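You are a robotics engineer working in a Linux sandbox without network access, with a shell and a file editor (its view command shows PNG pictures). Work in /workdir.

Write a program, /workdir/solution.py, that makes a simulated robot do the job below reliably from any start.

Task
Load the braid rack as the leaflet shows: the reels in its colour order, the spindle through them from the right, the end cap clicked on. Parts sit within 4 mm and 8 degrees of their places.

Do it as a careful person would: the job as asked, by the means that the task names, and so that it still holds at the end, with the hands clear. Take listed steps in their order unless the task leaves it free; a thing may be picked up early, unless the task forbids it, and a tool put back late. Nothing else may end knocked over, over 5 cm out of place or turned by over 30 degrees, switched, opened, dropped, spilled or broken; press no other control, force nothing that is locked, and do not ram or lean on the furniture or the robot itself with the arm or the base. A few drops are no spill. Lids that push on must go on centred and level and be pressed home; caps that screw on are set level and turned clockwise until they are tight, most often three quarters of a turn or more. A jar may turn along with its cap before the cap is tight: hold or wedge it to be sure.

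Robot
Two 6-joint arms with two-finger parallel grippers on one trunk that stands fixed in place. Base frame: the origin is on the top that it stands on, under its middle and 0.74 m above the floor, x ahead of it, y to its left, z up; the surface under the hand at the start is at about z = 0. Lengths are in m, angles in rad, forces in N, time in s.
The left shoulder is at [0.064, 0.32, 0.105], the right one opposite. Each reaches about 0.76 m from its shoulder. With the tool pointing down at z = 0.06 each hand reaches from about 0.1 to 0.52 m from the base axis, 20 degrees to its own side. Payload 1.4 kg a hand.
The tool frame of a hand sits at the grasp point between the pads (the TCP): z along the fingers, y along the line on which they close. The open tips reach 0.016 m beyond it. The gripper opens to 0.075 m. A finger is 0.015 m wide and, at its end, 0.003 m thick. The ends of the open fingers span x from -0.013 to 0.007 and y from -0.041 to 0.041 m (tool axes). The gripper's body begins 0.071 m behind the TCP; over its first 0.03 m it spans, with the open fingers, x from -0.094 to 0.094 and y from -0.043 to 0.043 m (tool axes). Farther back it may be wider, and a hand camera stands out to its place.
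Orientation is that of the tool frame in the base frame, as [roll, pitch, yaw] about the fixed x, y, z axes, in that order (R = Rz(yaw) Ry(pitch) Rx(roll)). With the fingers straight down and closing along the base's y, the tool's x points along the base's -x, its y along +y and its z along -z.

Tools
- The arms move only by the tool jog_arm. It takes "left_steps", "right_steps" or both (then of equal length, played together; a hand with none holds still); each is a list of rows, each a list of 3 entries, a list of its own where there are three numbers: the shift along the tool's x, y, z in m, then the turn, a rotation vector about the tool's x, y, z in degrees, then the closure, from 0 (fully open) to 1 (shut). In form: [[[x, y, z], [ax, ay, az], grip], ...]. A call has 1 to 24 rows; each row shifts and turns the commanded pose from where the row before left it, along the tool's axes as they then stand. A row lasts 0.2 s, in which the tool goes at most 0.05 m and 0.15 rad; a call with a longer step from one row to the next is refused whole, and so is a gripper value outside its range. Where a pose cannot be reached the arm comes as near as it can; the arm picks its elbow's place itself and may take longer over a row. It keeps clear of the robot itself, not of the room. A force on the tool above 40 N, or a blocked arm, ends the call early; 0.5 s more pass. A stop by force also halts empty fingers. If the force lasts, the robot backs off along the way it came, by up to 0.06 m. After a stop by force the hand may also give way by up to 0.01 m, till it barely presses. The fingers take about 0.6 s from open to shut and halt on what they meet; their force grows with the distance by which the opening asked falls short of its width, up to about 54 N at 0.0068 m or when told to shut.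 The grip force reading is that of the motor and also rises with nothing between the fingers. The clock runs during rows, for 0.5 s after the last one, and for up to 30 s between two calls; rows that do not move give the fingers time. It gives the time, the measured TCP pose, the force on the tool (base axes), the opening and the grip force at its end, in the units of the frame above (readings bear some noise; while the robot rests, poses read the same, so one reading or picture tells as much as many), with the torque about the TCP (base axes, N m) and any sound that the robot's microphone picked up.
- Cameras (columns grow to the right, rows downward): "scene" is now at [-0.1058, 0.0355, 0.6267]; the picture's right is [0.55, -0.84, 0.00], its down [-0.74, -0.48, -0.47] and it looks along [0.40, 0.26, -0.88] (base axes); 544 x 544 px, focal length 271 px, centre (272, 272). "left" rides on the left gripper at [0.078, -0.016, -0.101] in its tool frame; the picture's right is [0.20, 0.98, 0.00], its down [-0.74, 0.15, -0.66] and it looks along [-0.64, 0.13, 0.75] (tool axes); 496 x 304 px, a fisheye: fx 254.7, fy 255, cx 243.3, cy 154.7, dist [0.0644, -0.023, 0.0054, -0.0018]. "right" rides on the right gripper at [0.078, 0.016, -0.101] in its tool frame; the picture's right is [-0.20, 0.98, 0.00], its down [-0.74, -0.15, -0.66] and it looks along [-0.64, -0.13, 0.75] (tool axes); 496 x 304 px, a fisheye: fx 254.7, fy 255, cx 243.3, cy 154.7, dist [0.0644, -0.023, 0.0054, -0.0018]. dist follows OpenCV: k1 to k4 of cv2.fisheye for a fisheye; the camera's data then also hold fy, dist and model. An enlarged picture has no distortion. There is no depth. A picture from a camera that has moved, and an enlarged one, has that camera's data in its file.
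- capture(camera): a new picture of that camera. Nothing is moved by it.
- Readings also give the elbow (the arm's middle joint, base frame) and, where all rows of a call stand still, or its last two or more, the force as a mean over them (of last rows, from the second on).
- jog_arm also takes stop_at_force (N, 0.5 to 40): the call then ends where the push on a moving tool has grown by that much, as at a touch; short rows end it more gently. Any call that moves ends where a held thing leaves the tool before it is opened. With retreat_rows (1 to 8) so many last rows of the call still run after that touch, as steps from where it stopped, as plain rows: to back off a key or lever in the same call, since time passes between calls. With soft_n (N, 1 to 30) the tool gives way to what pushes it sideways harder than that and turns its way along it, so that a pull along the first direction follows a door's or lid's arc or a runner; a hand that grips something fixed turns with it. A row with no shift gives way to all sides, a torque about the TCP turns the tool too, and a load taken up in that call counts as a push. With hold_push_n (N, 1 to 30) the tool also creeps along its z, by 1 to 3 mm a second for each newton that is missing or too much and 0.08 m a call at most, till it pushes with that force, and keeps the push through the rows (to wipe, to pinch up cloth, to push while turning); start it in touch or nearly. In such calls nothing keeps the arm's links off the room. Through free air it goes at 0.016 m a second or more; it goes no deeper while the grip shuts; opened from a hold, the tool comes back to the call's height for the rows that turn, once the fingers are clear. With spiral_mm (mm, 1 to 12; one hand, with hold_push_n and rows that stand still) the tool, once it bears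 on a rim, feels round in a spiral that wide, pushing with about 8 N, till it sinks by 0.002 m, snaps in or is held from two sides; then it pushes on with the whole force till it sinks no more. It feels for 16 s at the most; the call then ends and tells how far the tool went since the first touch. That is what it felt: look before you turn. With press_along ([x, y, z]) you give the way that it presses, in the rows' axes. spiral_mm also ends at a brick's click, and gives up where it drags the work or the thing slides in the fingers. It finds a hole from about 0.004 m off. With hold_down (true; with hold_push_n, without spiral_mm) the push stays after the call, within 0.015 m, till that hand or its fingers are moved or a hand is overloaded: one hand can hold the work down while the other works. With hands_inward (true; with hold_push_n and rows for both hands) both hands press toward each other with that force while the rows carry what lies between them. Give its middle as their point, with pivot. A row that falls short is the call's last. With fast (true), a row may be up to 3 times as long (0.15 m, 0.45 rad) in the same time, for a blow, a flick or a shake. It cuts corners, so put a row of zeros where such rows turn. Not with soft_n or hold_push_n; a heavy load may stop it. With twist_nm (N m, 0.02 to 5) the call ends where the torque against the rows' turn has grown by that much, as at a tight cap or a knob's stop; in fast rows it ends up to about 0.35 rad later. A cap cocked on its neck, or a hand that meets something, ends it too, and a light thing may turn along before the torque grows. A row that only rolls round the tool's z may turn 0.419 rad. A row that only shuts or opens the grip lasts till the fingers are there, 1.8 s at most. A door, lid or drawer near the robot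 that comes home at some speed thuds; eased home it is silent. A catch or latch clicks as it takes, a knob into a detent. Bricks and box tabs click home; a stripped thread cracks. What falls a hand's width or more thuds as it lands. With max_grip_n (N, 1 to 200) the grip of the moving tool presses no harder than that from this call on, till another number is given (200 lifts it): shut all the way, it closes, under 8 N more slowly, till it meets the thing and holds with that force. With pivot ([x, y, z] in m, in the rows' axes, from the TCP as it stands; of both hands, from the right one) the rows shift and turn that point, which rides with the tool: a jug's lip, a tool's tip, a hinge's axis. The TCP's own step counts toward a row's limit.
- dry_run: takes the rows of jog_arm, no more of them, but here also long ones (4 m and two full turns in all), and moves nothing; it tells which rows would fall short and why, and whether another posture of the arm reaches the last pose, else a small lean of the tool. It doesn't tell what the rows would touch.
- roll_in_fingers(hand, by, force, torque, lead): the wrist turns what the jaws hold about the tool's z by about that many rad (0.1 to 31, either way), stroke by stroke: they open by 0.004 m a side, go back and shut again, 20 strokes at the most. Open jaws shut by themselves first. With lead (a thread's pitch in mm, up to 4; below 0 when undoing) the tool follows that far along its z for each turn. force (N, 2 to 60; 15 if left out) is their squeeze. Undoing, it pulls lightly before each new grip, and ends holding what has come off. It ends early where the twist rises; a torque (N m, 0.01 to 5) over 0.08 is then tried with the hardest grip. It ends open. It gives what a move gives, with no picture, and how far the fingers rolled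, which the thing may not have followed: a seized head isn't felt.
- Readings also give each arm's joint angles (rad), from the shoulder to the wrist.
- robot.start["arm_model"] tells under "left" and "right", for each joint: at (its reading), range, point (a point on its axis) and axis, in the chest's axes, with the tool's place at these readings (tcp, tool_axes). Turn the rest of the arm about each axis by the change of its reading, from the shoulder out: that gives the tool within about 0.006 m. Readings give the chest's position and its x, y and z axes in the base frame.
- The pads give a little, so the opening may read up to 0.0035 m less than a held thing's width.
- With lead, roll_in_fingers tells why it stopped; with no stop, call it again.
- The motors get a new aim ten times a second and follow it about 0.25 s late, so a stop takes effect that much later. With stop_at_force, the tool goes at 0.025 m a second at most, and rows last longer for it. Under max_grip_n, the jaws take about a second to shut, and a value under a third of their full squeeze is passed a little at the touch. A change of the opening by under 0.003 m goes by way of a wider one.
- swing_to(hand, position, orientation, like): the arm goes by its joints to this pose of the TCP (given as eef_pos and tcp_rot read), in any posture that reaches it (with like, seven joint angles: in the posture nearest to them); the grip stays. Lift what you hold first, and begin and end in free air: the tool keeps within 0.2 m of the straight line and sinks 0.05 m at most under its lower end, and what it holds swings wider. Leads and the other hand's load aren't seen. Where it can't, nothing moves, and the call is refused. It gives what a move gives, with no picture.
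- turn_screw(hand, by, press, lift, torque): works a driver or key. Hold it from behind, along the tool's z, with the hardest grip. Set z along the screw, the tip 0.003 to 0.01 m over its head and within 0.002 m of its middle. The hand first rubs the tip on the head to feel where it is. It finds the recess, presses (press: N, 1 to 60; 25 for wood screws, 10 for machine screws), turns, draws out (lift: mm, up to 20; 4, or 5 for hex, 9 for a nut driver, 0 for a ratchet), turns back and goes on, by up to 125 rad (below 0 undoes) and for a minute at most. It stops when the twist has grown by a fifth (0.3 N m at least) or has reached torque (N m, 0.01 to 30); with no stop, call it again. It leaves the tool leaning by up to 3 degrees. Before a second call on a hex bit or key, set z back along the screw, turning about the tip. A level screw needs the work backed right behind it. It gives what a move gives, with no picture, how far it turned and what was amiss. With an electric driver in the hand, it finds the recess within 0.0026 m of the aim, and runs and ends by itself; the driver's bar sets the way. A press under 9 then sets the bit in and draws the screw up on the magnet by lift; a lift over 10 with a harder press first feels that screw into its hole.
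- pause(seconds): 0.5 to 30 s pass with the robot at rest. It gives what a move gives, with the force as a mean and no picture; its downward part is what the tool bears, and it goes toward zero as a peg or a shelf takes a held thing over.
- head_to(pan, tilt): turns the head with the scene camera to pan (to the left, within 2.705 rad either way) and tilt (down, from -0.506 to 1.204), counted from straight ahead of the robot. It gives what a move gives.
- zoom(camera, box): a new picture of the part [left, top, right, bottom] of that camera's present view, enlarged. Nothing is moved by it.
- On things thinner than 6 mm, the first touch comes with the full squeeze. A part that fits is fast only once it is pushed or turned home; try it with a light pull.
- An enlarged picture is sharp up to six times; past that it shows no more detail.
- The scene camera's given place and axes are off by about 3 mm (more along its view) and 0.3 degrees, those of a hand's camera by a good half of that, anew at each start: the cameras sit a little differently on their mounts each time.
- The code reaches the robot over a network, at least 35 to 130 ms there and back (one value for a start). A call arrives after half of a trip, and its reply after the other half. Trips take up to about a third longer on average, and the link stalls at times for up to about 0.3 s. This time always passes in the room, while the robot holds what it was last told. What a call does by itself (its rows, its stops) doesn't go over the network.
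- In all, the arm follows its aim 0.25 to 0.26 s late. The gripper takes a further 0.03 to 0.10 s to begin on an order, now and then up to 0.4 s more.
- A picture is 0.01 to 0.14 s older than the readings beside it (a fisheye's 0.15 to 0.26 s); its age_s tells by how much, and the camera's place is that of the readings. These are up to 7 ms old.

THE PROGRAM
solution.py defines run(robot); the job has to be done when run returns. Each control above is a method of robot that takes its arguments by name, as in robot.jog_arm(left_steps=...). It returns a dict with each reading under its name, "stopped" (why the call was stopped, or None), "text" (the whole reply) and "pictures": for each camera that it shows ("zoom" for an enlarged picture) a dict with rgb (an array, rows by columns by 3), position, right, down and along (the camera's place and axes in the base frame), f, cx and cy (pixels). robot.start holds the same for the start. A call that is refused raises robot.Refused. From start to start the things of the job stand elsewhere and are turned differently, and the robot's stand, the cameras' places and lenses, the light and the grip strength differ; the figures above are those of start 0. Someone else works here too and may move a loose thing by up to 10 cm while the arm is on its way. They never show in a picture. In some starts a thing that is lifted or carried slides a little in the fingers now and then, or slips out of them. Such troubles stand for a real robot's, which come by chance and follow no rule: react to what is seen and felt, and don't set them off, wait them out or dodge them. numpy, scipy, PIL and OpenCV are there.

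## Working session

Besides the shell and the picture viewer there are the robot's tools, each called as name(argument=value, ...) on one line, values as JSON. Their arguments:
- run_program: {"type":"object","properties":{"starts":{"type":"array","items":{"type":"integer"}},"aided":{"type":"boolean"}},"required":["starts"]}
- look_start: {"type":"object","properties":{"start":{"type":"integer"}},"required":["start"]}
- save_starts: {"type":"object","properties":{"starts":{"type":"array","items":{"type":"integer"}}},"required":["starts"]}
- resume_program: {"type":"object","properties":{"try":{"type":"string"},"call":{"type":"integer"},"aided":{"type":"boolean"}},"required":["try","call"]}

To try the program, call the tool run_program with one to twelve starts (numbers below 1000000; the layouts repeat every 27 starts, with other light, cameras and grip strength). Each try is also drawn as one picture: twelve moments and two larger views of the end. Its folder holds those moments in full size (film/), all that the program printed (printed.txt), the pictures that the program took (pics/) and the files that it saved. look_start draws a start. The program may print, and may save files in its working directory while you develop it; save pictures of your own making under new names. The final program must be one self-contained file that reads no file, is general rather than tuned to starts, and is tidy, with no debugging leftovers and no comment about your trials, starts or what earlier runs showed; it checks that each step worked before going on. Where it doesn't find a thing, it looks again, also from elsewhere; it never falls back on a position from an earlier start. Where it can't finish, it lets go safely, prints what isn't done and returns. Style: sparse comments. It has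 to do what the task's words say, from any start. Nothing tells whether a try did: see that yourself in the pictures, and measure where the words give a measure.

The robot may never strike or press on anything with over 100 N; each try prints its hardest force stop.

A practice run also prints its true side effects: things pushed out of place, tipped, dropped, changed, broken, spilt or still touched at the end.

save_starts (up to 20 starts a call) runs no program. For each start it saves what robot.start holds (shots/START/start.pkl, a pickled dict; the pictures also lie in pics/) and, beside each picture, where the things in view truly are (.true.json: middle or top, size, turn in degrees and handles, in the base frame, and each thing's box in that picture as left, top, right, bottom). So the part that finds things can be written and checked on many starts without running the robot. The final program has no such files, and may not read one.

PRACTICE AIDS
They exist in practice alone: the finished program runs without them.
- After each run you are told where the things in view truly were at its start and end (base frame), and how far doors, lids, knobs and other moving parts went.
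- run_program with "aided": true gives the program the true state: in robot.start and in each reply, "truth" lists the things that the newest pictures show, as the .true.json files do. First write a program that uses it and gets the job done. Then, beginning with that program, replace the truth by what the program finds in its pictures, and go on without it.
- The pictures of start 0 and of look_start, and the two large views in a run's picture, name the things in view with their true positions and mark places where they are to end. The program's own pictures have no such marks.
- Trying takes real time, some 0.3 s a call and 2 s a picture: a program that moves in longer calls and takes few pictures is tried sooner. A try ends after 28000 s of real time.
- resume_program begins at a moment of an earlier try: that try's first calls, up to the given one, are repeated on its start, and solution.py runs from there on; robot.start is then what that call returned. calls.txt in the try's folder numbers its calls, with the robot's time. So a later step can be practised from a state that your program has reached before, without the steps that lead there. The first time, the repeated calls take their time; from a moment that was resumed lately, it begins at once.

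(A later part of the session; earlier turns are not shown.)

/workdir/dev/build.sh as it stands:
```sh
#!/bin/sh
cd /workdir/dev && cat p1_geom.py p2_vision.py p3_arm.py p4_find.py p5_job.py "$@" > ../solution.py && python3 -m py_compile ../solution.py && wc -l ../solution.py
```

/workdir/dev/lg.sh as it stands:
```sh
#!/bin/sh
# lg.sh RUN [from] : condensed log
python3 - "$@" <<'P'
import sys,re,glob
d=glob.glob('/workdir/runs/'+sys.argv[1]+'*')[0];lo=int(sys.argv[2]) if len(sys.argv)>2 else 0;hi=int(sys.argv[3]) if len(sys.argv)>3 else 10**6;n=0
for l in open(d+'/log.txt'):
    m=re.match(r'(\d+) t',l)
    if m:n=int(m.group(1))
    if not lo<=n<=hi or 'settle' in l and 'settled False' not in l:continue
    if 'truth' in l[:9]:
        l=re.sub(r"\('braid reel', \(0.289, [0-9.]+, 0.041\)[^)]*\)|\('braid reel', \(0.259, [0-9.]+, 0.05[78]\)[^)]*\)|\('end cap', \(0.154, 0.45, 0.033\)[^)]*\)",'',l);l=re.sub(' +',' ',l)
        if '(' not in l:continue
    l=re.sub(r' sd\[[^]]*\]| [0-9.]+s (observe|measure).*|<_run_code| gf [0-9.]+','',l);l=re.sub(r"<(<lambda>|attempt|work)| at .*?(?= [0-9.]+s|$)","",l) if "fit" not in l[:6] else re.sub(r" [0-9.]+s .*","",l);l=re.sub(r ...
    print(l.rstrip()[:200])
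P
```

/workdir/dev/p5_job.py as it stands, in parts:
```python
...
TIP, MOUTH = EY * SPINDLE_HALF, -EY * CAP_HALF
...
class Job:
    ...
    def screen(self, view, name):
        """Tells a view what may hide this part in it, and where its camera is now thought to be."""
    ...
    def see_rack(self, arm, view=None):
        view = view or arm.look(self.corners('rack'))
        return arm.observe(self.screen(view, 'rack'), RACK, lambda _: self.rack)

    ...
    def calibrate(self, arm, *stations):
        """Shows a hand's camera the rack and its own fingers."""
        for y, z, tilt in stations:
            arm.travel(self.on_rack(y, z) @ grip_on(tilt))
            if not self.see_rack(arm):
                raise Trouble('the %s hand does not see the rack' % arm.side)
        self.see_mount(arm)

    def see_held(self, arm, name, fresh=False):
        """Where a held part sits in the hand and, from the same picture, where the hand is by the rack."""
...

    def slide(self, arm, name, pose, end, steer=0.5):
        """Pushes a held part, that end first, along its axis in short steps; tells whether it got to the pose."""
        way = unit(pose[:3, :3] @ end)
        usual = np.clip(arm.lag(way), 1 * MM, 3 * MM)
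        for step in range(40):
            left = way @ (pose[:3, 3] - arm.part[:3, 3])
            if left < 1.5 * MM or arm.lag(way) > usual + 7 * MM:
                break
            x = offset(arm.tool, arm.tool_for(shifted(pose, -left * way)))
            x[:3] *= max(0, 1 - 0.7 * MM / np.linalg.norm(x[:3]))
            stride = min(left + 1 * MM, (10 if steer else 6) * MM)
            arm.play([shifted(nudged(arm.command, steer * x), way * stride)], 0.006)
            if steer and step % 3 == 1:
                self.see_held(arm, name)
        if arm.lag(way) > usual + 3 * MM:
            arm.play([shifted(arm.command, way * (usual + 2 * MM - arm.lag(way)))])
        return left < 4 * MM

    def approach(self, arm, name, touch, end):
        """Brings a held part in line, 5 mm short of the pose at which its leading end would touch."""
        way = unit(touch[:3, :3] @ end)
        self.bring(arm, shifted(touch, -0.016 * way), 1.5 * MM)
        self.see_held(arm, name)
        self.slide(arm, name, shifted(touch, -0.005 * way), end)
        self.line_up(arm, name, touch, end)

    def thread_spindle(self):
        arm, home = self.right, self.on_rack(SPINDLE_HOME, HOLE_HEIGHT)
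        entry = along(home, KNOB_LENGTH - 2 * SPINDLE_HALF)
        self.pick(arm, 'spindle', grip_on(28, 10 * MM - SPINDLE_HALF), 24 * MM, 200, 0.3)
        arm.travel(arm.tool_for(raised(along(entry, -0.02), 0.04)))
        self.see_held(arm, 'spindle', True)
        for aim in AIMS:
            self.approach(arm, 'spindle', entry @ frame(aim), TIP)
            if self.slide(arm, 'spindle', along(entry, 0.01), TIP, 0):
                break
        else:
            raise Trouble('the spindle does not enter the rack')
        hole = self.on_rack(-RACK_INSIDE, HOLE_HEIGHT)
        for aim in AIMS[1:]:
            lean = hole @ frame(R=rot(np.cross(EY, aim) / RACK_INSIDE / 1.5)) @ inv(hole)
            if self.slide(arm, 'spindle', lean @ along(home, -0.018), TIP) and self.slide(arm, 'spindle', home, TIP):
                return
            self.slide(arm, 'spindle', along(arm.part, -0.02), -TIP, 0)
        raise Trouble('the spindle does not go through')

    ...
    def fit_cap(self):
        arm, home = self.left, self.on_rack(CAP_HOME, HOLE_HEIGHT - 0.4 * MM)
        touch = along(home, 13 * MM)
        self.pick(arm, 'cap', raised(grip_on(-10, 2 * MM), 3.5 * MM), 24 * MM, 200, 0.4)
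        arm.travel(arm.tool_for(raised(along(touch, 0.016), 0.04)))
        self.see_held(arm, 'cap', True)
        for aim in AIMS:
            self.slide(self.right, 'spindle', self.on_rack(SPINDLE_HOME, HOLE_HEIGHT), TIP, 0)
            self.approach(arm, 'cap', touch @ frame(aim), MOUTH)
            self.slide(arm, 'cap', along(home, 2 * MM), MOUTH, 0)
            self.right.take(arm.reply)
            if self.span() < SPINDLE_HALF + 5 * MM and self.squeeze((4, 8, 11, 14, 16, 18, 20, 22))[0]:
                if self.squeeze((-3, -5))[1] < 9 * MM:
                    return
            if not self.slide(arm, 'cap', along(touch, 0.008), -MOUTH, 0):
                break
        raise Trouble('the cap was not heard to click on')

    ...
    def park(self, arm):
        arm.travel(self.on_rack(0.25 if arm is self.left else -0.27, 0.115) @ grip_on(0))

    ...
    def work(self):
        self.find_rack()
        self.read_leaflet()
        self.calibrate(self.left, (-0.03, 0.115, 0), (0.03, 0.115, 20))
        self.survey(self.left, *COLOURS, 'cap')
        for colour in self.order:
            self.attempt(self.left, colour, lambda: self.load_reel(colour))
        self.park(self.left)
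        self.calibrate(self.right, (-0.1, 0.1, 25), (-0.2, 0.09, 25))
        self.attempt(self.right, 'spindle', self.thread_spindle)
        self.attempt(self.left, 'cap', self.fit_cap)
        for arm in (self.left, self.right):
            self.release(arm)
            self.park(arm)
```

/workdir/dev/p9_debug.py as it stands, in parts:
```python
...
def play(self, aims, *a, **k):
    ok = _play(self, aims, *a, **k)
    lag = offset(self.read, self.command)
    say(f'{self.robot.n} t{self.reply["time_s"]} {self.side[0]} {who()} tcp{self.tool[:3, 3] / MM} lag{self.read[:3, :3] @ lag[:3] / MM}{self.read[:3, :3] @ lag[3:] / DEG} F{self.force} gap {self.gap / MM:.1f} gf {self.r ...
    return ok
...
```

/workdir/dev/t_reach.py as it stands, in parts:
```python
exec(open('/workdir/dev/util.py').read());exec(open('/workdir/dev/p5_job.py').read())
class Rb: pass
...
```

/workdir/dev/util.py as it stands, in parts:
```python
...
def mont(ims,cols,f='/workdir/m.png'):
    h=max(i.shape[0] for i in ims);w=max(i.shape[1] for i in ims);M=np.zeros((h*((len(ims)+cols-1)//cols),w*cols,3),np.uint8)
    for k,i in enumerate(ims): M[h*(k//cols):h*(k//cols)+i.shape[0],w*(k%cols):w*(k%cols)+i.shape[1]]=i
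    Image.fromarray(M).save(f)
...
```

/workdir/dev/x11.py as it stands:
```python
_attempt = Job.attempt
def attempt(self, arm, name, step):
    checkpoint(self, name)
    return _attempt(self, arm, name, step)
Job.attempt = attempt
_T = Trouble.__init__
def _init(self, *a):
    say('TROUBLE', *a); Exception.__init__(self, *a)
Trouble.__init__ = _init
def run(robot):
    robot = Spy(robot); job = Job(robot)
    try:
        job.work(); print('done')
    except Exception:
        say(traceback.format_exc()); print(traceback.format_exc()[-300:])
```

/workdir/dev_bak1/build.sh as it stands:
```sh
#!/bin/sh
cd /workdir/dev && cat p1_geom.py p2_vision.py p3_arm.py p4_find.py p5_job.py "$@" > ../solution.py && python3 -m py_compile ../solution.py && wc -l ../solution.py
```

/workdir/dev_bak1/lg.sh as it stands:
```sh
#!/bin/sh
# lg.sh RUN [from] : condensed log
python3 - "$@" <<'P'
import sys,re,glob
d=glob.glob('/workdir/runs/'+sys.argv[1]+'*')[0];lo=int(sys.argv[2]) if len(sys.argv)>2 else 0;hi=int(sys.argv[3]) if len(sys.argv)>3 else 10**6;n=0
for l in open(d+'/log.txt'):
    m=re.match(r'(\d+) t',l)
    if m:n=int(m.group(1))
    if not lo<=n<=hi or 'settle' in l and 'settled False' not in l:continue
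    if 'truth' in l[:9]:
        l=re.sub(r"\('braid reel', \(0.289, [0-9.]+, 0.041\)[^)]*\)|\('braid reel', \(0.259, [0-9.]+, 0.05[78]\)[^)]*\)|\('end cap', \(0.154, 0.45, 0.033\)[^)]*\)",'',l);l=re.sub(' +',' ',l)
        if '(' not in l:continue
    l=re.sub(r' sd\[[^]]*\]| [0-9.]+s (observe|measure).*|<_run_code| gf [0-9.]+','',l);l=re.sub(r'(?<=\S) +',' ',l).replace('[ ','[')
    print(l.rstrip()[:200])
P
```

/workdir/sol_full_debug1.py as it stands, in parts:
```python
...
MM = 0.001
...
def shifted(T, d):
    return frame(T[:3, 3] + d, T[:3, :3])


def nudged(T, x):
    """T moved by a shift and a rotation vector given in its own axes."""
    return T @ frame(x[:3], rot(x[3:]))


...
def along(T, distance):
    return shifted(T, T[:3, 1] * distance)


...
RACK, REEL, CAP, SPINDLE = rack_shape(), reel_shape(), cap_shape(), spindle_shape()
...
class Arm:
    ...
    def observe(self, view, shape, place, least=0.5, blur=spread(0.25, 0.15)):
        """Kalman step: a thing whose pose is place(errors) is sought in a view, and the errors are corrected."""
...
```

```bash
cd /workdir; python3 - <<'E'
s=open('dev/p5_job.py').read()
s=s.replace("return arm.observe(self.screen(view, 'rack'), RACK, lambda _: self.rack)","return arm.observe(self.screen(view, 'rack'), RACK, lambda _: self.rack, 0.35)")
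s=s.replace('''        self.calibrate(self.left, (-0.03''','''        self.calibrate(self.right, (-0.06, 0.11, 15), (-0.18, 0.1, 25))
        self.park(self.right)
        self.calibrate(self.left, (-0.03''')
s=s.replace('''        self.calibrate(self.right, (-0.1, 0.1, 25), (-0.2, 0.09, 25))
''','')
s=s.replace("else -0.27, 0.115)","else -0.38, 0.115)")
s=s.replace('''    def slide(self, arm, name, pose, end, steer=0.5):''','''    def slide(self, arm, name, pose, end, stride=5 * MM, steer=0.0):''')
s=s.replace('''            stride = min(left + 1 * MM, (10 if steer else 6) * MM)
            arm.play([shifted(nudged(arm.command, steer * x), way * stride)], 0.006)
''','''            arm.play([shifted(nudged(arm.command, steer * x), way * min(left + 1 * MM, stride))], 0.006)
''')
s=s.replace("self.slide(arm, name, shifted(touch, -0.005 * way), end)","self.slide(arm, name, shifted(touch, -0.005 * way), end, 10 * MM, 0.5)")
s=s.replace(", TIP, 0)",", TIP)").replace(", -TIP, 0)",", -TIP)").replace(", MOUTH, 0)",", MOUTH)").replace(", -MOUTH, 0)",", -MOUTH)")
s=s.replace('''            if self.slide(arm, 'spindle', lean @ along(home, -0.018), TIP) and self.slide(arm, 'spindle', home, TIP):
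                return
''','''            if all(self.slide(arm, 'spindle', *leg) for leg in (
                    (lean @ along(home, -0.034), TIP, 10 * MM, 0.5), (along(home, -0.02), TIP, 4 * MM),
                    (home, TIP, 7 * MM, 0.5))):
                self.see_held(arm, 'spindle')
                return
''')
open('dev/p5_job.py','w').write(s)
E
grep -n "slide(" dev/p5_job.py; dev/build.sh p9_debug.py x11.py
```

```text
254:    def slide(self, arm, name, pose, end, stride=5 * MM, steer=0.0):
276:        self.slide(arm, name, shifted(touch, -0.005 * way), end, 10 * MM, 0.5)
287:            if self.slide(arm, 'spindle', along(entry, 0.01), TIP):
294:            if all(self.slide(arm, 'spindle', *leg) for leg in (
299:            self.slide(arm, 'spindle', along(arm.part, -0.02), -TIP)
335:            self.slide(self.right, 'spindle', self.on_rack(SPINDLE_HOME, HOLE_HEIGHT), TIP)
337:            self.slide(arm, 'cap', along(home, 2 * MM), MOUTH)
342:            if not self.slide(arm, 'cap', along(touch, 0.008), -MOUTH):
1208 ../solution.py
```

run_program(starts=[4,100,101,102,103,104,105,106,107,108,109,110])

```text
start 4: the program ran to its end; ended at 362 s after 213 calls; force stops 3, the hardest at 48 N; side effects: none; picture: runs/022_start4/film.png
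truly, at the start (base frame, m): braid reel middle [0.289, 0.475, 0.041], turned 145.0 degrees; braid reel middle [0.289, 0.64, 0.041], turned 145.0 degrees; braid reel middle [0.289, 0.42, 0.041], turned 145.0 degrees; braid reel middle [0.289, 0.585, 0.041], turned 145.0 degrees; braid reel middle [0.289, 0.53, 0.041], turned 145.0 degrees; steel spindle middle [0.154, 0.025, 0.037], turned -83.0 degrees; end cap middle [0.154, 0.45, 0.033], turned 90.0 degrees; fabric bolt middle [0.414, -0.31, 0.02], turned -89.0 degrees; braid board middle [0.239, 0.25, 0.02], turned -90.0 degrees; braid rack middle [0.259, 0.25, 0.046], turned -90.0 degrees; braid leaflet middle [0.529, 0.125, 0.133], turned -85.0 degrees; fabric bolt middle [0.414, 0.81, 0.02], turned -91.0 degrees
truly, at the end (base frame, m): braid reel middle [0.26, 0.311, 0.057], turned 0.0 degrees; braid reel middle [0.26, 0.281, 0.057], turned 180.0 degrees; braid reel middle [0.26, 0.25, 0.057], turned 180.0 degrees; braid reel middle [0.259, 0.219, 0.057], turned 0.0 degrees; braid reel middle [0.258, 0.188, 0.072], turned -94.0 degrees; steel spindle middle [0.154, 0.025, 0.037], turned -90.0 degrees; end cap middle [0.154, 0.45, 0.033], turned 90.0 degrees; braid rack middle [0.259, 0.25, 0.046], turned -90.0 degrees; braid board middle [0.239, 0.25, 0.02], turned -90.0 degrees; braid leaflet middle [0.529, 0.125, 0.133], turned -85.0 degrees; fabric bolt middle [0.414, -0.31, 0.02], turned -89.0 degrees
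trouble the pink reel is not in its pocket
trouble the pink is not where it was
trouble the pink is not where it was
n load_reel
    self.pick(arm, colour, self.reel_grip(colour), 2 * REEL_RADIUS, 30)
    ~~~~~~~~~^^^^^^^^^^^^^^^^^^^^^^^^^^^^^^^^^^^^^^^^^^^^^^^^^^^^^^^^^^
  File "solution.py", line 921, in pick
    raise Trouble('the %s is not where it was' % name)
<run_path>.Trouble: the pink is not where it was

start 100: the program ran to its end; ended at 465 s after 279 calls; force stops 0; side effects: none; picture: runs/022_start100/film.png
truly, at the start (base frame, m): braid reel middle [0.289, 0.475, 0.041], turned 145.0 degrees; braid reel middle [0.289, 0.64, 0.041], turned 145.0 degrees; braid reel middle [0.289, 0.42, 0.041], turned 145.0 degrees; braid reel middle [0.289, 0.585, 0.041], turned 145.0 degrees; braid reel middle [0.289, 0.53, 0.041], turned 145.0 degrees; steel spindle middle [0.154, 0.025, 0.037], turned -83.0 degrees; end cap middle [0.154, 0.45, 0.033], turned 90.0 degrees; fabric bolt middle [0.414, -0.31, 0.02], turned -89.0 degrees; fabric bolt middle [0.414, 0.81, 0.02], turned -91.0 degrees; braid board middle [0.239, 0.25, 0.02], turned -90.0 degrees; braid rack middle [0.259, 0.25, 0.046], turned -90.0 degrees
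truly, at the end (base frame, m): braid reel middle [0.262, 0.32, 0.065], turned -140.0 degrees; braid reel middle [0.26, 0.29, 0.064], turned -126.0 degrees; braid reel middle [0.258, 0.26, 0.063], turned -90.0 degrees; braid reel middle [0.256, 0.228, 0.061], turned -93.0 degrees; braid reel middle [0.254, 0.197, 0.06], turned -135.0 degrees; steel spindle middle [0.257, 0.253, 0.062], turned -144.0 degrees; end cap middle [0.264, 0.361, 0.066], turned -137.0 degrees; braid rack middle [0.259, 0.26, 0.051], turned -94.0 degrees; fabric bolt middle [0.414, -0.31, 0.02], turned -89.0 degrees; braid board middle [0.239, 0.25, 0.02], turned -90.0 degrees; braid leaflet middle [0.513, 0.309, 0.133], turned -101.0 degrees; fabric bolt middle [0.414, 0.81, 0.02], turned -91.0 degrees
done

start 101: the program ran to its end; ended at 362 s after 221 calls; force stops 0; side effects: none; picture: runs/022_start101/film.png
truly, at the start (base frame, m): braid reel middle [0.289, 0.475, 0.041], turned 145.0 degrees; braid reel middle [0.289, 0.64, 0.041], turned 145.0 degrees; braid reel middle [0.289, 0.42, 0.041], turned 145.0 degrees; braid reel middle [0.289, 0.585, 0.041], turned 145.0 degrees; braid reel middle [0.289, 0.53, 0.041], turned 145.0 degrees; steel spindle middle [0.154, 0.025, 0.037], turned -83.0 degrees; end cap middle [0.154, 0.45, 0.033], turned 90.0 degrees; fabric bolt middle [0.414, -0.31, 0.02], turned -89.0 degrees; fabric bolt middle [0.414, 0.81, 0.02], turned -91.0 degrees; braid board middle [0.239, 0.25, 0.02], turned -90.0 degrees; braid rack middle [0.259, 0.25, 0.046], turned -90.0 degrees
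truly, at the end (base frame, m): braid reel middle [0.259, 0.313, 0.057], turned 0.0 degrees; braid reel middle [0.259, 0.283, 0.057], turned 0.0 degrees; braid reel middle [0.259, 0.252, 0.057], turned 4.0 degrees; braid reel middle [0.264, 0.21, 0.059], turned -72.0 degrees; braid reel middle [0.289, 0.529, 0.041], turned -54.0 degrees; steel spindle middle [0.154, 0.025, 0.037], turned -90.0 degrees; end cap middle [0.154, 0.45, 0.033], turned 102.0 degrees; braid rack middle [0.259, 0.251, 0.046], turned -90.0 degrees; braid board middle [0.239, 0.25, 0.02], turned -90.0 degrees; fabric bolt middle [0.414, -0.31, 0.02], turned -89.0 degrees; braid leaflet middle [0.555, 0.265, 0.133], turned -92.0 degrees
trouble the blue reel is not in its pocket
trouble not found: blue
trouble not found: blue
eturn _attempt(self, arm, name, step)
  File "solution.py", line 1087, in attempt
    self.survey(arm, name)
    ~~~~~~~~~~~^^^^^^^^^^^
  File "solution.py", line 865, in survey
    raise Trouble('not found: ' + ', '.join(n for n in names if n not in self.parts))
<run_path>.Trouble: not found: blue

start 102: the program ran to its end; ended at 912 s after 622 calls; force stops 0; side effects: rk spindle is still touched; picture: runs/022_start102/film.png
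truly, at the start (base frame, m): braid reel middle [0.289, 0.475, 0.041], turned 145.0 degrees; braid reel middle [0.289, 0.64, 0.041], turned 145.0 degrees; braid reel middle [0.289, 0.42, 0.041], turned 145.0 degrees; braid reel middle [0.289, 0.585, 0.041], turned 145.0 degrees; braid reel middle [0.289, 0.53, 0.041], turned 145.0 degrees; steel spindle middle [0.154, 0.025, 0.037], turned -83.0 degrees; end cap middle [0.154, 0.45, 0.033], turned 90.0 degrees; fabric bolt middle [0.414, -0.31, 0.02], turned -89.0 degrees; fabric bolt middle [0.414, 0.81, 0.02], turned -91.0 degrees; braid board middle [0.239, 0.25, 0.02], turned -90.0 degrees; braid rack middle [0.259, 0.25, 0.046], turned -90.0 degrees
truly, at the end (base frame, m): braid reel middle [0.259, 0.313, 0.057], turned 180.0 degrees; braid reel middle [0.259, 0.282, 0.057], turned 180.0 degrees; braid reel middle [0.259, 0.251, 0.057], turned 180.0 degrees; braid reel middle [0.259, 0.22, 0.057], turned 180.0 degrees; braid reel middle [0.259, 0.189, 0.057], turned 180.0 degrees; steel spindle middle [0.256, 0.016, 0.058], turned 171.0 degrees; end cap middle [0.154, 0.45, 0.033], turned 153.0 degrees; braid rack middle [0.259, 0.251, 0.046], turned -90.0 degrees; braid board middle [0.239, 0.25, 0.02], turned -90.0 degrees; fabric bolt middle [0.414, -0.31, 0.02], turned -89.0 degrees; fabric bolt middle [0.414, 0.81, 0.02], turned -91.0 degrees; braid leaflet middle [0.554, 0.244, 0.133], turned -87.0 degrees
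trouble the red is not in the hand
trouble the spindle does not enter the rack
trouble the spindle does not enter the rack
trouble the spindle does not enter the rack
ion.py", line 1197, in attempt
    return _attempt(self, arm, name, step)
  File "solution.py", line 1088, in attempt
    return step()
  File "solution.py", line 1020, in thread_spindle
    raise Trouble('the spindle does not enter the rack')
<run_path>.Trouble: the spindle does not enter the rack

start 103: the program ran to its end; ended at 518 s after 327 calls; force stops 0; side effects: none; picture: runs/022_start103/film.png
truly, at the start (base frame, m): braid reel middle [0.289, 0.475, 0.041], turned 145.0 degrees; braid reel middle [0.289, 0.64, 0.041], turned 145.0 degrees; braid reel middle [0.289, 0.42, 0.041], turned 145.0 degrees; braid reel middle [0.289, 0.585, 0.041], turned 145.0 degrees; braid reel middle [0.289, 0.53, 0.041], turned 145.0 degrees; steel spindle middle [0.154, 0.025, 0.037], turned -83.0 degrees; end cap middle [0.154, 0.45, 0.033], turned 90.0 degrees; fabric bolt middle [0.414, -0.31, 0.02], turned -89.0 degrees; fabric bolt middle [0.414, 0.81, 0.02], turned -91.0 degrees; braid board middle [0.239, 0.25, 0.02], turned -90.0 degrees; braid rack middle [0.259, 0.25, 0.046], turned -90.0 degrees
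truly, at the end (base frame, m): braid reel middle [0.259, 0.314, 0.057], turned 0.0 degrees; braid reel middle [0.26, 0.282, 0.057], turned 0.0 degrees; braid reel middle [0.26, 0.251, 0.057], turned -180.0 degrees; braid reel middle [0.26, 0.221, 0.057], turned -180.0 degrees; braid reel middle [0.26, 0.19, 0.057], turned -180.0 degrees; steel spindle middle [0.26, 0.245, 0.057], turned -180.0 degrees; end cap middle [0.259, 0.354, 0.057], turned -180.0 degrees; fabric bolt middle [0.414, -0.31, 0.02], turned -89.0 degrees; braid rack middle [0.26, 0.251, 0.046], turned -90.0 degrees; braid board middle [0.239, 0.25, 0.02], turned -90.0 degrees; braid leaflet middle [0.529, 0.249, 0.133], turned -78.0 degrees; fabric bolt middle [0.414, 0.81, 0.02], turned -91.0 degrees
trouble the blue is not in the hand
done

start 104: the program ran to its end; ended at 476 s after 289 calls; force stops 0; side effects: none; picture: runs/022_start104/film.png
truly, at the start (base frame, m): braid reel middle [0.289, 0.475, 0.041], turned 145.0 degrees; braid reel middle [0.289, 0.64, 0.041], turned 145.0 degrees; braid reel middle [0.289, 0.42, 0.041], turned 145.0 degrees; braid reel middle [0.289, 0.585, 0.041], turned 145.0 degrees; braid reel middle [0.289, 0.53, 0.041], turned 145.0 degrees; steel spindle middle [0.154, 0.025, 0.037], turned -83.0 degrees; end cap middle [0.154, 0.45, 0.033], turned 90.0 degrees; fabric bolt middle [0.414, -0.31, 0.02], turned -89.0 degrees; fabric bolt middle [0.414, 0.81, 0.02], turned -91.0 degrees
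truly, at the end (base frame, m): braid reel middle [0.26, 0.314, 0.057], turned 0.0 degrees; braid reel middle [0.26, 0.283, 0.057], turned 179.0 degrees; braid reel middle [0.26, 0.252, 0.057], turned -180.0 degrees; braid reel middle [0.26, 0.221, 0.057], turned 0.0 degrees; braid reel middle [0.26, 0.189, 0.057], turned 179.0 degrees; steel spindle middle [0.259, 0.245, 0.057], turned 180.0 degrees; end cap middle [0.26, 0.354, 0.057], turned 180.0 degrees; fabric bolt middle [0.414, -0.31, 0.02], turned -89.0 degrees; braid rack middle [0.26, 0.251, 0.046], turned -90.0 degrees; braid board middle [0.239, 0.25, 0.02], turned -90.0 degrees; fabric bolt middle [0.414, 0.81, 0.02], turned -91.0 degrees; braid leaflet middle [0.524, 0.237, 0.133], turned -92.0 degrees
done

start 105: the program ran to its end; ended at 487 s after 289 calls; force stops 0; side effects: none; picture: runs/022_start105/film.png
truly, at the start (base frame, m): braid reel middle [0.289, 0.475, 0.041], turned 145.0 degrees; braid reel middle [0.289, 0.64, 0.041], turned 145.0 degrees; braid reel middle [0.289, 0.42, 0.041], turned 145.0 degrees; braid reel middle [0.289, 0.585, 0.041], turned 145.0 degrees; braid reel middle [0.289, 0.53, 0.041], turned 145.0 degrees; steel spindle middle [0.154, 0.025, 0.037], turned -83.0 degrees; end cap middle [0.154, 0.45, 0.033], turned 90.0 degrees; fabric bolt middle [0.414, -0.31, 0.02], turned -89.0 degrees; fabric bolt middle [0.414, 0.81, 0.02], turned -91.0 degrees; braid board middle [0.239, 0.25, 0.02], turned -90.0 degrees; braid rack middle [0.259, 0.25, 0.046], turned -90.0 degrees
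truly, at the end (base frame, m): braid reel middle [0.259, 0.314, 0.057], turned -1.0 degrees; braid reel middle [0.259, 0.281, 0.057], turned -1.0 degrees; braid reel middle [0.259, 0.251, 0.057], turned -1.0 degrees; braid reel middle [0.258, 0.22, 0.057], turned -1.0 degrees; braid reel middle [0.258, 0.189, 0.057], turned -1.0 degrees; steel spindle middle [0.258, 0.246, 0.057], turned 179.0 degrees; end cap middle [0.26, 0.354, 0.057], turned 179.0 degrees; braid rack middle [0.259, 0.251, 0.046], turned -91.0 degrees; fabric bolt middle [0.414, -0.31, 0.02], turned -89.0 degrees; braid board middle [0.239, 0.25, 0.02], turned -90.0 degrees; braid leaflet middle [0.523, 0.253, 0.133], turned -77.0 degrees; fabric bolt middle [0.414, 0.81, 0.02], turned -91.0 degrees
done

start 106: the program ran to its end; ended at 554 s after 343 calls; force stops 0; side effects: none; picture: runs/022_start106/film.png
truly, at the start (base frame, m): braid reel middle [0.289, 0.475, 0.041], turned 145.0 degrees; braid reel middle [0.289, 0.64, 0.041], turned 145.0 degrees; braid reel middle [0.289, 0.42, 0.041], turned 145.0 degrees; braid reel middle [0.289, 0.585, 0.041], turned 145.0 degrees; braid reel middle [0.289, 0.53, 0.041], turned 145.0 degrees; steel spindle middle [0.154, 0.025, 0.037], turned -83.0 degrees; end cap middle [0.154, 0.45, 0.033], turned 90.0 degrees; fabric bolt middle [0.414, -0.31, 0.02], turned -89.0 degrees; fabric bolt middle [0.414, 0.81, 0.02], turned -91.0 degrees; braid board middle [0.239, 0.25, 0.02], turned -90.0 degrees; braid rack middle [0.259, 0.25, 0.046], turned -90.0 degrees
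truly, at the end (base frame, m): braid reel middle [0.259, 0.314, 0.057], turned 180.0 degrees; braid reel middle [0.259, 0.283, 0.057], turned 0.0 degrees; braid reel middle [0.259, 0.252, 0.057], turned 0.0 degrees; braid reel middle [0.259, 0.221, 0.057], turned -1.0 degrees; braid reel middle [0.259, 0.189, 0.057], turned -1.0 degrees; steel spindle middle [0.259, 0.246, 0.057], turned 180.0 degrees; end cap middle [0.259, 0.355, 0.057], turned 180.0 degrees; braid rack middle [0.259, 0.251, 0.046], turned -90.0 degrees; fabric bolt middle [0.414, -0.31, 0.02], turned -89.0 degrees; braid board middle [0.239, 0.25, 0.02], turned -90.0 degrees; braid leaflet middle [0.538, 0.278, 0.133], turned -97.0 degrees; fabric bolt middle [0.414, 0.81, 0.02], turned -91.0 degrees
trouble the red is not in the hand
trouble the red is not in the hand
done

start 107: the program ran to its end; ended at 604 s after 396 calls; force stops 10, the hardest at 61 N; side effects: none; picture: runs/022_start107/film.png
truly, at the start (base frame, m): braid reel middle [0.289, 0.475, 0.041], turned 145.0 degrees; braid reel middle [0.289, 0.64, 0.041], turned 145.0 degrees; braid reel middle [0.289, 0.42, 0.041], turned 145.0 degrees; braid reel middle [0.289, 0.585, 0.041], turned 145.0 degrees; braid reel middle [0.289, 0.53, 0.041], turned 145.0 degrees; steel spindle middle [0.154, 0.025, 0.037], turned -83.0 degrees; end cap middle [0.154, 0.45, 0.033], turned 90.0 degrees; fabric bolt middle [0.414, -0.31, 0.02], turned -89.0 degrees; fabric bolt middle [0.414, 0.81, 0.02], turned -91.0 degrees; braid board middle [0.239, 0.25, 0.02], turned -90.0 degrees; braid rack middle [0.259, 0.25, 0.046], turned -90.0 degrees; braid leaflet middle [0.531, 0.133, 0.133], turned -85.0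 degrees
truly, at the end (base frame, m): braid reel middle [0.259, 0.313, 0.057], turned 0.0 degrees; braid reel middle [0.259, 0.282, 0.057], turned 180.0 degrees; braid reel middle [0.259, 0.251, 0.057], turned 180.0 degrees; braid reel middle [0.259, 0.221, 0.057], turned 0.0 degrees; braid reel middle [0.259, 0.189, 0.057], turned 180.0 degrees; steel spindle middle [0.259, 0.244, 0.057], turned 180.0 degrees; end cap middle [0.259, 0.356, 0.057], turned 177.0 degrees; braid rack middle [0.259, 0.251, 0.046], turned -90.0 degrees; fabric bolt middle [0.414, -0.31, 0.02], turned -89.0 degrees; braid board middle [0.239, 0.25, 0.02], turned -90.0 degrees; fabric bolt middle [0.414, 0.81, 0.02], turned -91.0 degrees; braid leaflet middle [0.531, 0.133, 0.133], turned -85.0 degrees
done

start 108: the program ran to its end; ended at 917 s after 561 calls; force stops 0; side effects: rk spindle is still touched; rk rack is still touched; picture: runs/022_start108/film.png
truly, at the start (base frame, m): braid reel middle [0.289, 0.475, 0.041], turned 145.0 degrees; braid reel middle [0.289, 0.64, 0.041], turned 145.0 degrees; braid reel middle [0.289, 0.42, 0.041], turned 145.0 degrees; braid reel middle [0.289, 0.585, 0.041], turned 145.0 degrees; braid reel middle [0.289, 0.53, 0.041], turned 145.0 degrees; steel spindle middle [0.154, 0.025, 0.037], turned -83.0 degrees; end cap middle [0.154, 0.45, 0.033], turned 90.0 degrees; fabric bolt middle [0.414, -0.31, 0.02], turned -89.0 degrees; fabric bolt middle [0.414, 0.81, 0.02], turned -91.0 degrees; braid board middle [0.239, 0.25, 0.02], turned -90.0 degrees; braid rack middle [0.259, 0.25, 0.046], turned -90.0 degrees
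truly, at the end (base frame, m): braid reel middle [0.261, 0.317, 0.057], turned -1.0 degrees; braid reel middle [0.26, 0.286, 0.057], turned 179.0 degrees; braid reel middle [0.26, 0.255, 0.057], turned -1.0 degrees; braid reel middle [0.259, 0.224, 0.057], turned -1.0 degrees; braid reel middle [0.259, 0.193, 0.057], turned -1.0 degrees; steel spindle middle [0.26, 0.246, 0.058], turned -178.0 degrees; end cap middle [0.268, 0.374, 0.024], turned -1.0 degrees; braid rack middle [0.26, 0.254, 0.046], turned -91.0 degrees; braid board middle [0.239, 0.254, 0.02], turned -90.0 degrees; braid leaflet middle [0.516, 0.337, 0.133], turned -75.0 degrees
trouble the cap was not heard to click on
trouble the cap was missed
trouble not found: cap
return _attempt(self, arm, name, step)
  File "solution.py", line 1087, in attempt
    self.survey(arm, name)
    ~~~~~~~~~~~^^^^^^^^^^^
  File "solution.py", line 865, in survey
    raise Trouble('not found: ' + ', '.join(n for n in names if n not in self.parts))
<run_path>.Trouble: not found: cap

start 109: the program ran to its end; ended at 477 s after 282 calls; force stops 0; side effects: none; picture: runs/022_start109/film.png
truly, at the start (base frame, m): braid reel middle [0.289, 0.475, 0.041], turned 145.0 degrees; braid reel middle [0.289, 0.64, 0.041], turned 145.0 degrees; braid reel middle [0.289, 0.42, 0.041], turned 145.0 degrees; braid reel middle [0.289, 0.585, 0.041], turned 145.0 degrees; braid reel middle [0.289, 0.53, 0.041], turned 145.0 degrees; steel spindle middle [0.154, 0.025, 0.037], turned -83.0 degrees; end cap middle [0.154, 0.45, 0.033], turned 90.0 degrees; fabric bolt middle [0.414, -0.31, 0.02], turned -89.0 degrees; fabric bolt middle [0.414, 0.81, 0.02], turned -91.0 degrees; braid board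 middle [0.239, 0.25, 0.02], turned -90.0 degrees; braid rack middle [0.259, 0.25, 0.046], turned -90.0 degrees
truly, at the end (base frame, m): braid reel middle [0.26, 0.313, 0.057], turned 0.0 degrees; braid reel middle [0.26, 0.283, 0.057], turned -180.0 degrees; braid reel middle [0.26, 0.252, 0.057], turned 0.0 degrees; braid reel middle [0.26, 0.22, 0.057], turned 0.0 degrees; braid reel middle [0.26, 0.188, 0.057], turned 0.0 degrees; steel spindle middle [0.26, 0.245, 0.057], turned 180.0 degrees; end cap middle [0.26, 0.353, 0.057], turned 180.0 degrees; braid rack middle [0.26, 0.251, 0.046], turned -90.0 degrees; fabric bolt middle [0.414, -0.31, 0.02], turned -89.0 degrees; braid board middle [0.239, 0.25, 0.02], turned -90.0 degrees; braid leaflet middle [0.528, 0.341, 0.133], turned -102.0 degrees; fabric bolt middle [0.414, 0.81, 0.02], turned -91.0 degrees
done

start 110: the program ran to its end; ended at 462 s after 291 calls; force stops 0; side effects: none; picture: runs/022_start110/film.png
truly, at the start (base frame, m): braid reel middle [0.289, 0.475, 0.041], turned 145.0 degrees; braid reel middle [0.289, 0.64, 0.041], turned 145.0 degrees; braid reel middle [0.289, 0.42, 0.041], turned 145.0 degrees; braid reel middle [0.289, 0.585, 0.041], turned 145.0 degrees; braid reel middle [0.289, 0.53, 0.041], turned 145.0 degrees; steel spindle middle [0.154, 0.025, 0.037], turned -83.0 degrees; end cap middle [0.154, 0.45, 0.033], turned 90.0 degrees; fabric bolt middle [0.414, -0.31, 0.02], turned -89.0 degrees; fabric bolt middle [0.414, 0.81, 0.02], turned -91.0 degrees; braid board middle [0.239, 0.25, 0.02], turned -90.0 degrees; braid rack middle [0.259, 0.25, 0.046], turned -90.0 degrees
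truly, at the end (base frame, m): braid reel middle [0.259, 0.314, 0.057], turned 0.0 degrees; braid reel middle [0.259, 0.282, 0.057], turned -1.0 degrees; braid reel middle [0.259, 0.252, 0.057], turned 0.0 degrees; braid reel middle [0.259, 0.22, 0.057], turned 0.0 degrees; braid reel middle [0.259, 0.189, 0.057], turned 0.0 degrees; steel spindle middle [0.259, 0.245, 0.057], turned 180.0 degrees; end cap middle [0.259, 0.354, 0.057], turned 180.0 degrees; braid rack middle [0.259, 0.251, 0.046], turned -90.0 degrees; fabric bolt middle [0.414, -0.31, 0.02], turned -89.0 degrees; braid board middle [0.239, 0.25, 0.02], turned -90.0 degrees; braid leaflet middle [0.535, 0.301, 0.133], turned -92.0 degrees; fabric bolt middle [0.414, 0.81, 0.02], turned -91.0 degrees
done
```

```bash
cd /workdir; grep -n "TROUBLE\|checkpoint\|!!" runs/022_start{4,101}/log.txt | cut -c1-170; dev/lg.sh 022_start4 160 192 | cut -c1-130
```

```text
runs/022_start4/log.txt:50:##### checkpoint red call 39
runs/022_start4/log.txt:107:##### checkpoint yellow call 76
runs/022_start4/log.txt:161:##### checkpoint green call 110
runs/022_start4/log.txt:207:##### checkpoint blue call 136
runs/022_start4/log.txt:255:##### checkpoint pink call 164
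runs/022_start4/log.txt:300:  !! 193 stopped in row 2 (left hand): the force on the tool passed its limit at 48 N (the readings are from after the stop); the commanded po
runs/022_start4/log.txt:302:  !! 194 None ['stops so far: 1, the hardest at 48 N']
runs/022_start4/log.txt:304:  !! 195 stopped in row 2 (left hand): the force on the tool passed its limit at 47 N (the readings are from after the stop); the commanded po
runs/022_start4/log.txt:306:  !! 196 None ['stops so far: 2, the hardest at 48 N']
runs/022_start4/log.txt:308:  !! 197 stopped in row 2 (left hand): the force on the tool passed its limit at 47 N (the readings are from after the stop); the commanded po
runs/022_start4/log.txt:314:  !! 199 None ['stops so far: 3, the hardest at 48 N']
runs/022_start4/log.txt:316:  !! 200 None ['stops so far: 3, the hardest at 48 N']
runs/022_start4/log.txt:320:TROUBLE the pink reel is not in its pocket
runs/022_start4/log.txt:321:  !! 202 None ['stops so far: 3, the hardest at 48 N']
runs/022_start4/log.txt:323:  !! 203 None ['stops so far: 3, the hardest at 48 N']
runs/022_start4/log.txt:327:  !! 206 None ['stops so far: 3, the hardest at 48 N']
runs/022_start4/log.txt:331:TROUBLE the pink is not where it was
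runs/022_start4/log.txt:332:  !! 208 None ['stops so far: 3, the hardest at 48 N']
runs/022_start4/log.txt:334:  !! 209 None ['stops so far: 3, the hardest at 48 N']
runs/022_start4/log.txt:338:  !! 212 None ['stops so far: 3, the hardest at 48 N']
runs/022_start4/log.txt:342:TROUBLE the pink is not where it was
runs/022_start101/log.txt:50:##### checkpoint red call 39
runs/022_start101/log.txt:105:##### checkpoint yellow call 74
runs/022_start101/log.txt:155:##### checkpoint green call 104
runs/022_start101/log.txt:204:##### checkpoint blue call 133
runs/022_start101/log.txt:224:  !! 146 None ['left hand out of reach, approached as far as the arm can: row 1 (row 1: joint 4, 6 at its end (1 is at the shoulder); short 
runs/022_start101/log.txt:226:  !! 147 None ['left hand out of reach, approached as far as the arm can: row 1 (row 1: joint 4, 6 at its end (1 is at the shoulder); short 
runs/022_start101/log.txt:228:  !! 148 None ['left hand out of reach, approached as far as the arm can: row 1 (row 1: joint 4, 6 at its end (1 is at the shoulder); short 
runs/022_start101/log.txt:230:  !! 149 None ['left hand out of reach, approached as far as the arm can: row 1 (row 1: joint 4, 6 at its end (1 is at the shoulder); short 
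runs/022_start101/log.txt:232:  !! 150 None ['left hand out of reach, approached as far as the arm can: row 1 (row 1: joint 4, 6 at its end (1 is at the shoulder); short 
runs/022_start101/log.txt:239:  !! 153 None ['left hand out of reach, approached as far as the arm can: row 1 (row 1: joint 6 at its end (1 is at the shoulder); short by 
runs/022_start101/log.txt:241:  !! 154 None ['left hand out of reach, approached as far as the arm can: row 1 (row 1: joint 6 at its end (1 is at the shoulder); short by 
runs/022_start101/log.txt:243:  !! 155 None ['left hand out of reach, approached as far as the arm can: row 1 (row 1: joint 6 at its end (1 is at the shoulder); short by 
runs/022_start101/log.txt:245:  !! 156 None ['left hand out of reach, approached as far as the arm can: row 1 (row 1: joint 6 at its end (1 is at the shoulder); short by 
runs/022_start101/log.txt:247:  !! 157 None ['left hand out of reach, approached as far as the arm can: row 1 (row 1: joint 6 at its end (1 is at the shoulder); short by 
runs/022_start101/log.txt:258:  !! 164 None ['left hand out of reach, approached as far as the arm can: row 1 (row 1: joint 6 at its end (1 is at the shoulder); short by 
runs/022_start101/log.txt:278:TROUBLE the blue reel is not in its pocket
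runs/022_start101/log.txt:288:  !! 187 None ['left hand out of reach, approached as far as the arm can: row 2 (row 2: joint 4 at its end (1 is at the shoulder); short by 
runs/022_start101/log.txt:297:TROUBLE not found: blue
runs/022_start101/log.txt:318:TROUBLE not found: blue
160 t283.0 l move<bring<load_reel tcp[255.1 212.9 67.8] lag[0.5 -0.1 -0.6][-0.1 -0.5 0.1] F[0. 0.3 0. ] gap 52.7
  fit099 reel call161 share 0.72 sup 77 chi 0 d[0.1 -0.1 0.2 0. -0. -0. ] at [255.3 219.5 59.5] ax[-0.1 0.2]
  fit100 rack call161 share 0.69 sup 146 chi 1 d[1. -0. 0. 0. -0.1 0.1] at [256.6 250.6 11.5] ax[0.2 0. ]
162 t286.0 l set_grip<load_reel tcp[254. 212. 66.1] lag[0.8 0.7 1. ][-0.1 -0.4 0.3] F[0.7 0. 0.4] gap 67.9
163 t287.6 l move<load_reel tcp[255.7 210.5 129.4] lag[-0.5 1.2 2.1][0.1 0.4 0.4] F[-0.1 1. -1.2] gap 67.9
  fit101 rack call164 share 0.77 sup 295 chi 1 d[-1.6 1. -0.1 0.1 0.2 0.1] at [254.1 251.5 11.4] ax[0.1 0.1]
  fit102 reel call164 share 0.88 sup 114 chi 1 d[0.2 -0.2 1.7 -0.1 0. -0.1] at [255.7 219.4 58.4] ax[-0.1 -0.1]
##### checkpoint pink call 164
165 t293.9 l travel<pick<load_reel tcp[286.5 523.9 121.7] lag[-1.7 0.8 0.3][-0.5 0.2 -0.7] F[-0.5 -2.7 -1.2] gap 74.9
  fit103 reel call166 share 0.83 sup 120 chi 1 d[4.1 -4. 2.2 -0.6 -0. -0.1] at [288.5 525.6 44.9] ax[-0.4 0. ]
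  fit104 reel call166 share 0.83 sup 120 chi 0 d[0. -0.2 0.4 -0. 0. 0. ] at [288.5 525.4 45.3] ax[-0.4 -0. ]
167 t297.4 l move<pick<load_reel tcp[287.7 521. 80.1] lag[0.3 1.7 -1.1][0.3 -0.1 0.3] F[-0.4 -0.5 0.6] gap 74.9
  fit105 reel call169 share 0.78 sup 110 chi 0 d[0.1 -0.3 0. 0.1 -0. 0.5] at [288.6 525.1 45.3] ax[0.2 0. ]
170 t300.6 l move<pick<load_reel tcp[288.9 520.6 55.4] lag[-0.4 1.5 -1.2][0.2 0.1 0.7] F[0.5 0. 0.8] gap 74.9
173 t304.6 l set_grip<pick<load_reel tcp[287.9 522.7 52.5] lag[0.1 1.8 0. ][0.3 -0.5 0.6] F[0.6 2. 3.6] gap 53.0 {'max_grip_n': 30
174 t306.2 l move<pick<load_reel tcp[290.3 524.7 126.6] lag[-1.9 -2.2 2.6][-0.3 -0. -0. ] F[0. -0.1 -1.3] gap 53.0
175 t309.1 l travel<load_reel tcp[255.4 187.7 120.8] lag[-1.2 1.2 3.1][-0.1 0.3 0.8] F[1.5 -0.5 -0.1] gap 53.0
  fit106 reel call176 share 0.69 sup 89 chi 0 d[-0.7 1.6 -0.4 -0.2 0. 0. ] at [255.5 191.8 113.2] ax[-0.8 0.2]
  fit107 rack call176 share 0.71 sup 160 chi 0 d[-0.4 1.1 -0.2 0.1 0.1 0.1] at [255.3 251.7 11.3] ax[0.1 0.1]
177 t313.4 l move<bring<load_reel tcp[254.7 187. 117.6] lag[0.7 -0.3 1.5][-0. -0.3 0.5] F[0.1 0.5 0.3] gap 53.0
  fit108 reel call180 share 0.71 sup 92 chi 0 d[0. 0. -0.1 -0. 0. 0.1] at [255.2 190.6 111.1] ax[0.2 0.1]
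  fit109 rack call180 share 0.70 sup 157 chi 2 d[0.7 -0.5 0.4 -0. -0.1 -0.4] at [256.3 250.1 11.9] ax[-0.4 -0.1]
181 t318.2 l move<bring<load_reel tcp[253.5 185.6 83.9] lag[2.1 0.9 1.5][-0.2 -0.3 0.1] F[-0.3 -0.2 1. ] gap 53.0
  fit110 reel call184 share 0.66 sup 65 chi 0 d[-0.1 -0.2 0.2 -0.1 -0. 0. ] at [255.7 190.2 77.4] ax[0.4 -0.2]
  fit111 rack call184 share 0.65 sup 118 chi 1 d[1. -0.6 0.7 -0.1 -0.2 -0.2] at [256.6 250. 12.2] ax[-0.2 -0.1]
185 t323.0 l move<bring<load_reel tcp[254.5 184.2 83.2] lag[0.9 0.4 1. ][0.1 -0.2 0.1] F[1.1 0.2 0.7] gap 53.0
   settled False [-1. 0.1 -0.5] [-0.3 0.1 -0.2]
  fit112 reel call191 share 0.70 sup 68 chi 0 d[0. -0.1 0.2 0.1 -0. -0.1] at [256.5 188.4 77.3] ax[-0.3 0.2]
  fit113 rack call191 share 0.65 sup 116 chi 2 d[0.4 -1.4 -0.2 -0.2 -0.1 -0.2] at [256. 249.2 11.3] ax[-0.2 -0.2]
192 t331.0 l move<bring<load_reel tcp[251.8 185.5 73.7] lag[3.3 0.5 -8.1][0.3 -0.7 0.2] F[0.1 4. 34.4] gap 53.0
  !! 193 stopped in row 2 (left hand): the force on the tool passed its limit
```

```bash
cd /workdir; dev/lg.sh 022_start4 192 204 | cut -c1-150 | grep -v "stops so"; python3 - <<'E'
exec(open('/workdir/dev/util.py').read())
R=lambda f:np.array(Image.open(f).convert('RGB').resize((640,640)))
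d='runs/022_start4/'
mont([R(glob.glob(d+f'fit{n}*.jpg')[0]) for n in (112,114,117)],3)
E
```

```text
192 t331.0 l move<bring<load_reel tcp[251.8 185.5 73.7] lag[3.3 0.5 -8.1][0.3 -0.7 0.2] F[0.1 4. 34.4] gap 53.0
  !! 193 stopped in row 2 (left hand): the force on the tool passed its limit
  !! 195 stopped in row 2 (left hand): the force on the tool passed its limit
  !! 197 stopped in row 2 (left hand): the force on the tool passed its limit
   settled False [1.2 0.7 -10.6] [-0.5 -0.8 0.1]
  fit114 reel call198 share 0.40 sup 34 chi 1 d[0.4 0.4 0.4 -0.1 0. 0.4] at [254.7 188.3 69.7] ax[0.5 -0.9]
  fit115 reel call198 share 0.74 sup 64 chi 1 d[0. -0.8 1.6 8.2 -0. 0.2] at [254.3 187.1 70.9] ax[0.4 7.4]
  fit116 rack call198 share 0.70 sup 122 chi 3 d[-0.2 0.1 -1.5 0.1 0.3 0.4] at [255.4 250.7 10. ] ax[0.4 0.1]
199 t341.0 l set_grip<load_reel tcp[251.3 185.1 75.1] lag[2.4 -1. 2.7][-0.2 -0.7 -0.1] F[0. 1.2 1.3] gap 68.0
200 t342.6 l move<load_reel tcp[252.3 185.3 134.1] lag[-0.3 -1.2 5.7][-0.2 -0.4 -0.1] F[-0.4 -0.3 -1.5] gap 68.0
  fit117 rack call201 share 0.76 sup 256 chi 1 d[-0. 0.8 0.8 -0. -0.2 0.3] at [255.6 251.4 12.3] ax[0.3 -0. ]
  fit118 reel call201 share 0.47 sup 44 chi 4 d[-0.5 3.1 1.9 -1.8 0. 0.8] at [255. 191.7 58.6] ax[0.9 -1.8]
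TROUBLE the pink reel is not in its pocket
202 t345.8 l set_grip<release tcp[251.9 184.7 133.6] lag[0.1 -1.4 5.4][-0.2 -0.5 -0.3] F[-0.3 -0.9 -0.4] gap 75.0
203 t346.8 l move<release tcp[249.7 185.8 129.9] lag[2.2 -1.1 3.3][-0.3 -0.7 -0.1] F[0.3 0.2 -0.1] gap 75.0
  fit119 reel call205 share 0.64 sup 36 chi 1 d[8. -0.9 0.9 0.2 0.2 84.9] at [271.1 192. 41.4] ax[-5.1 0.3]
  fit120 reel call205 share 0.63 sup 43 chi 1 d[-0.5 1.4 0.3 -0.1 -0. -0.7] at [270.7 193.4 41.7] ax[-5.8 0.2]
```

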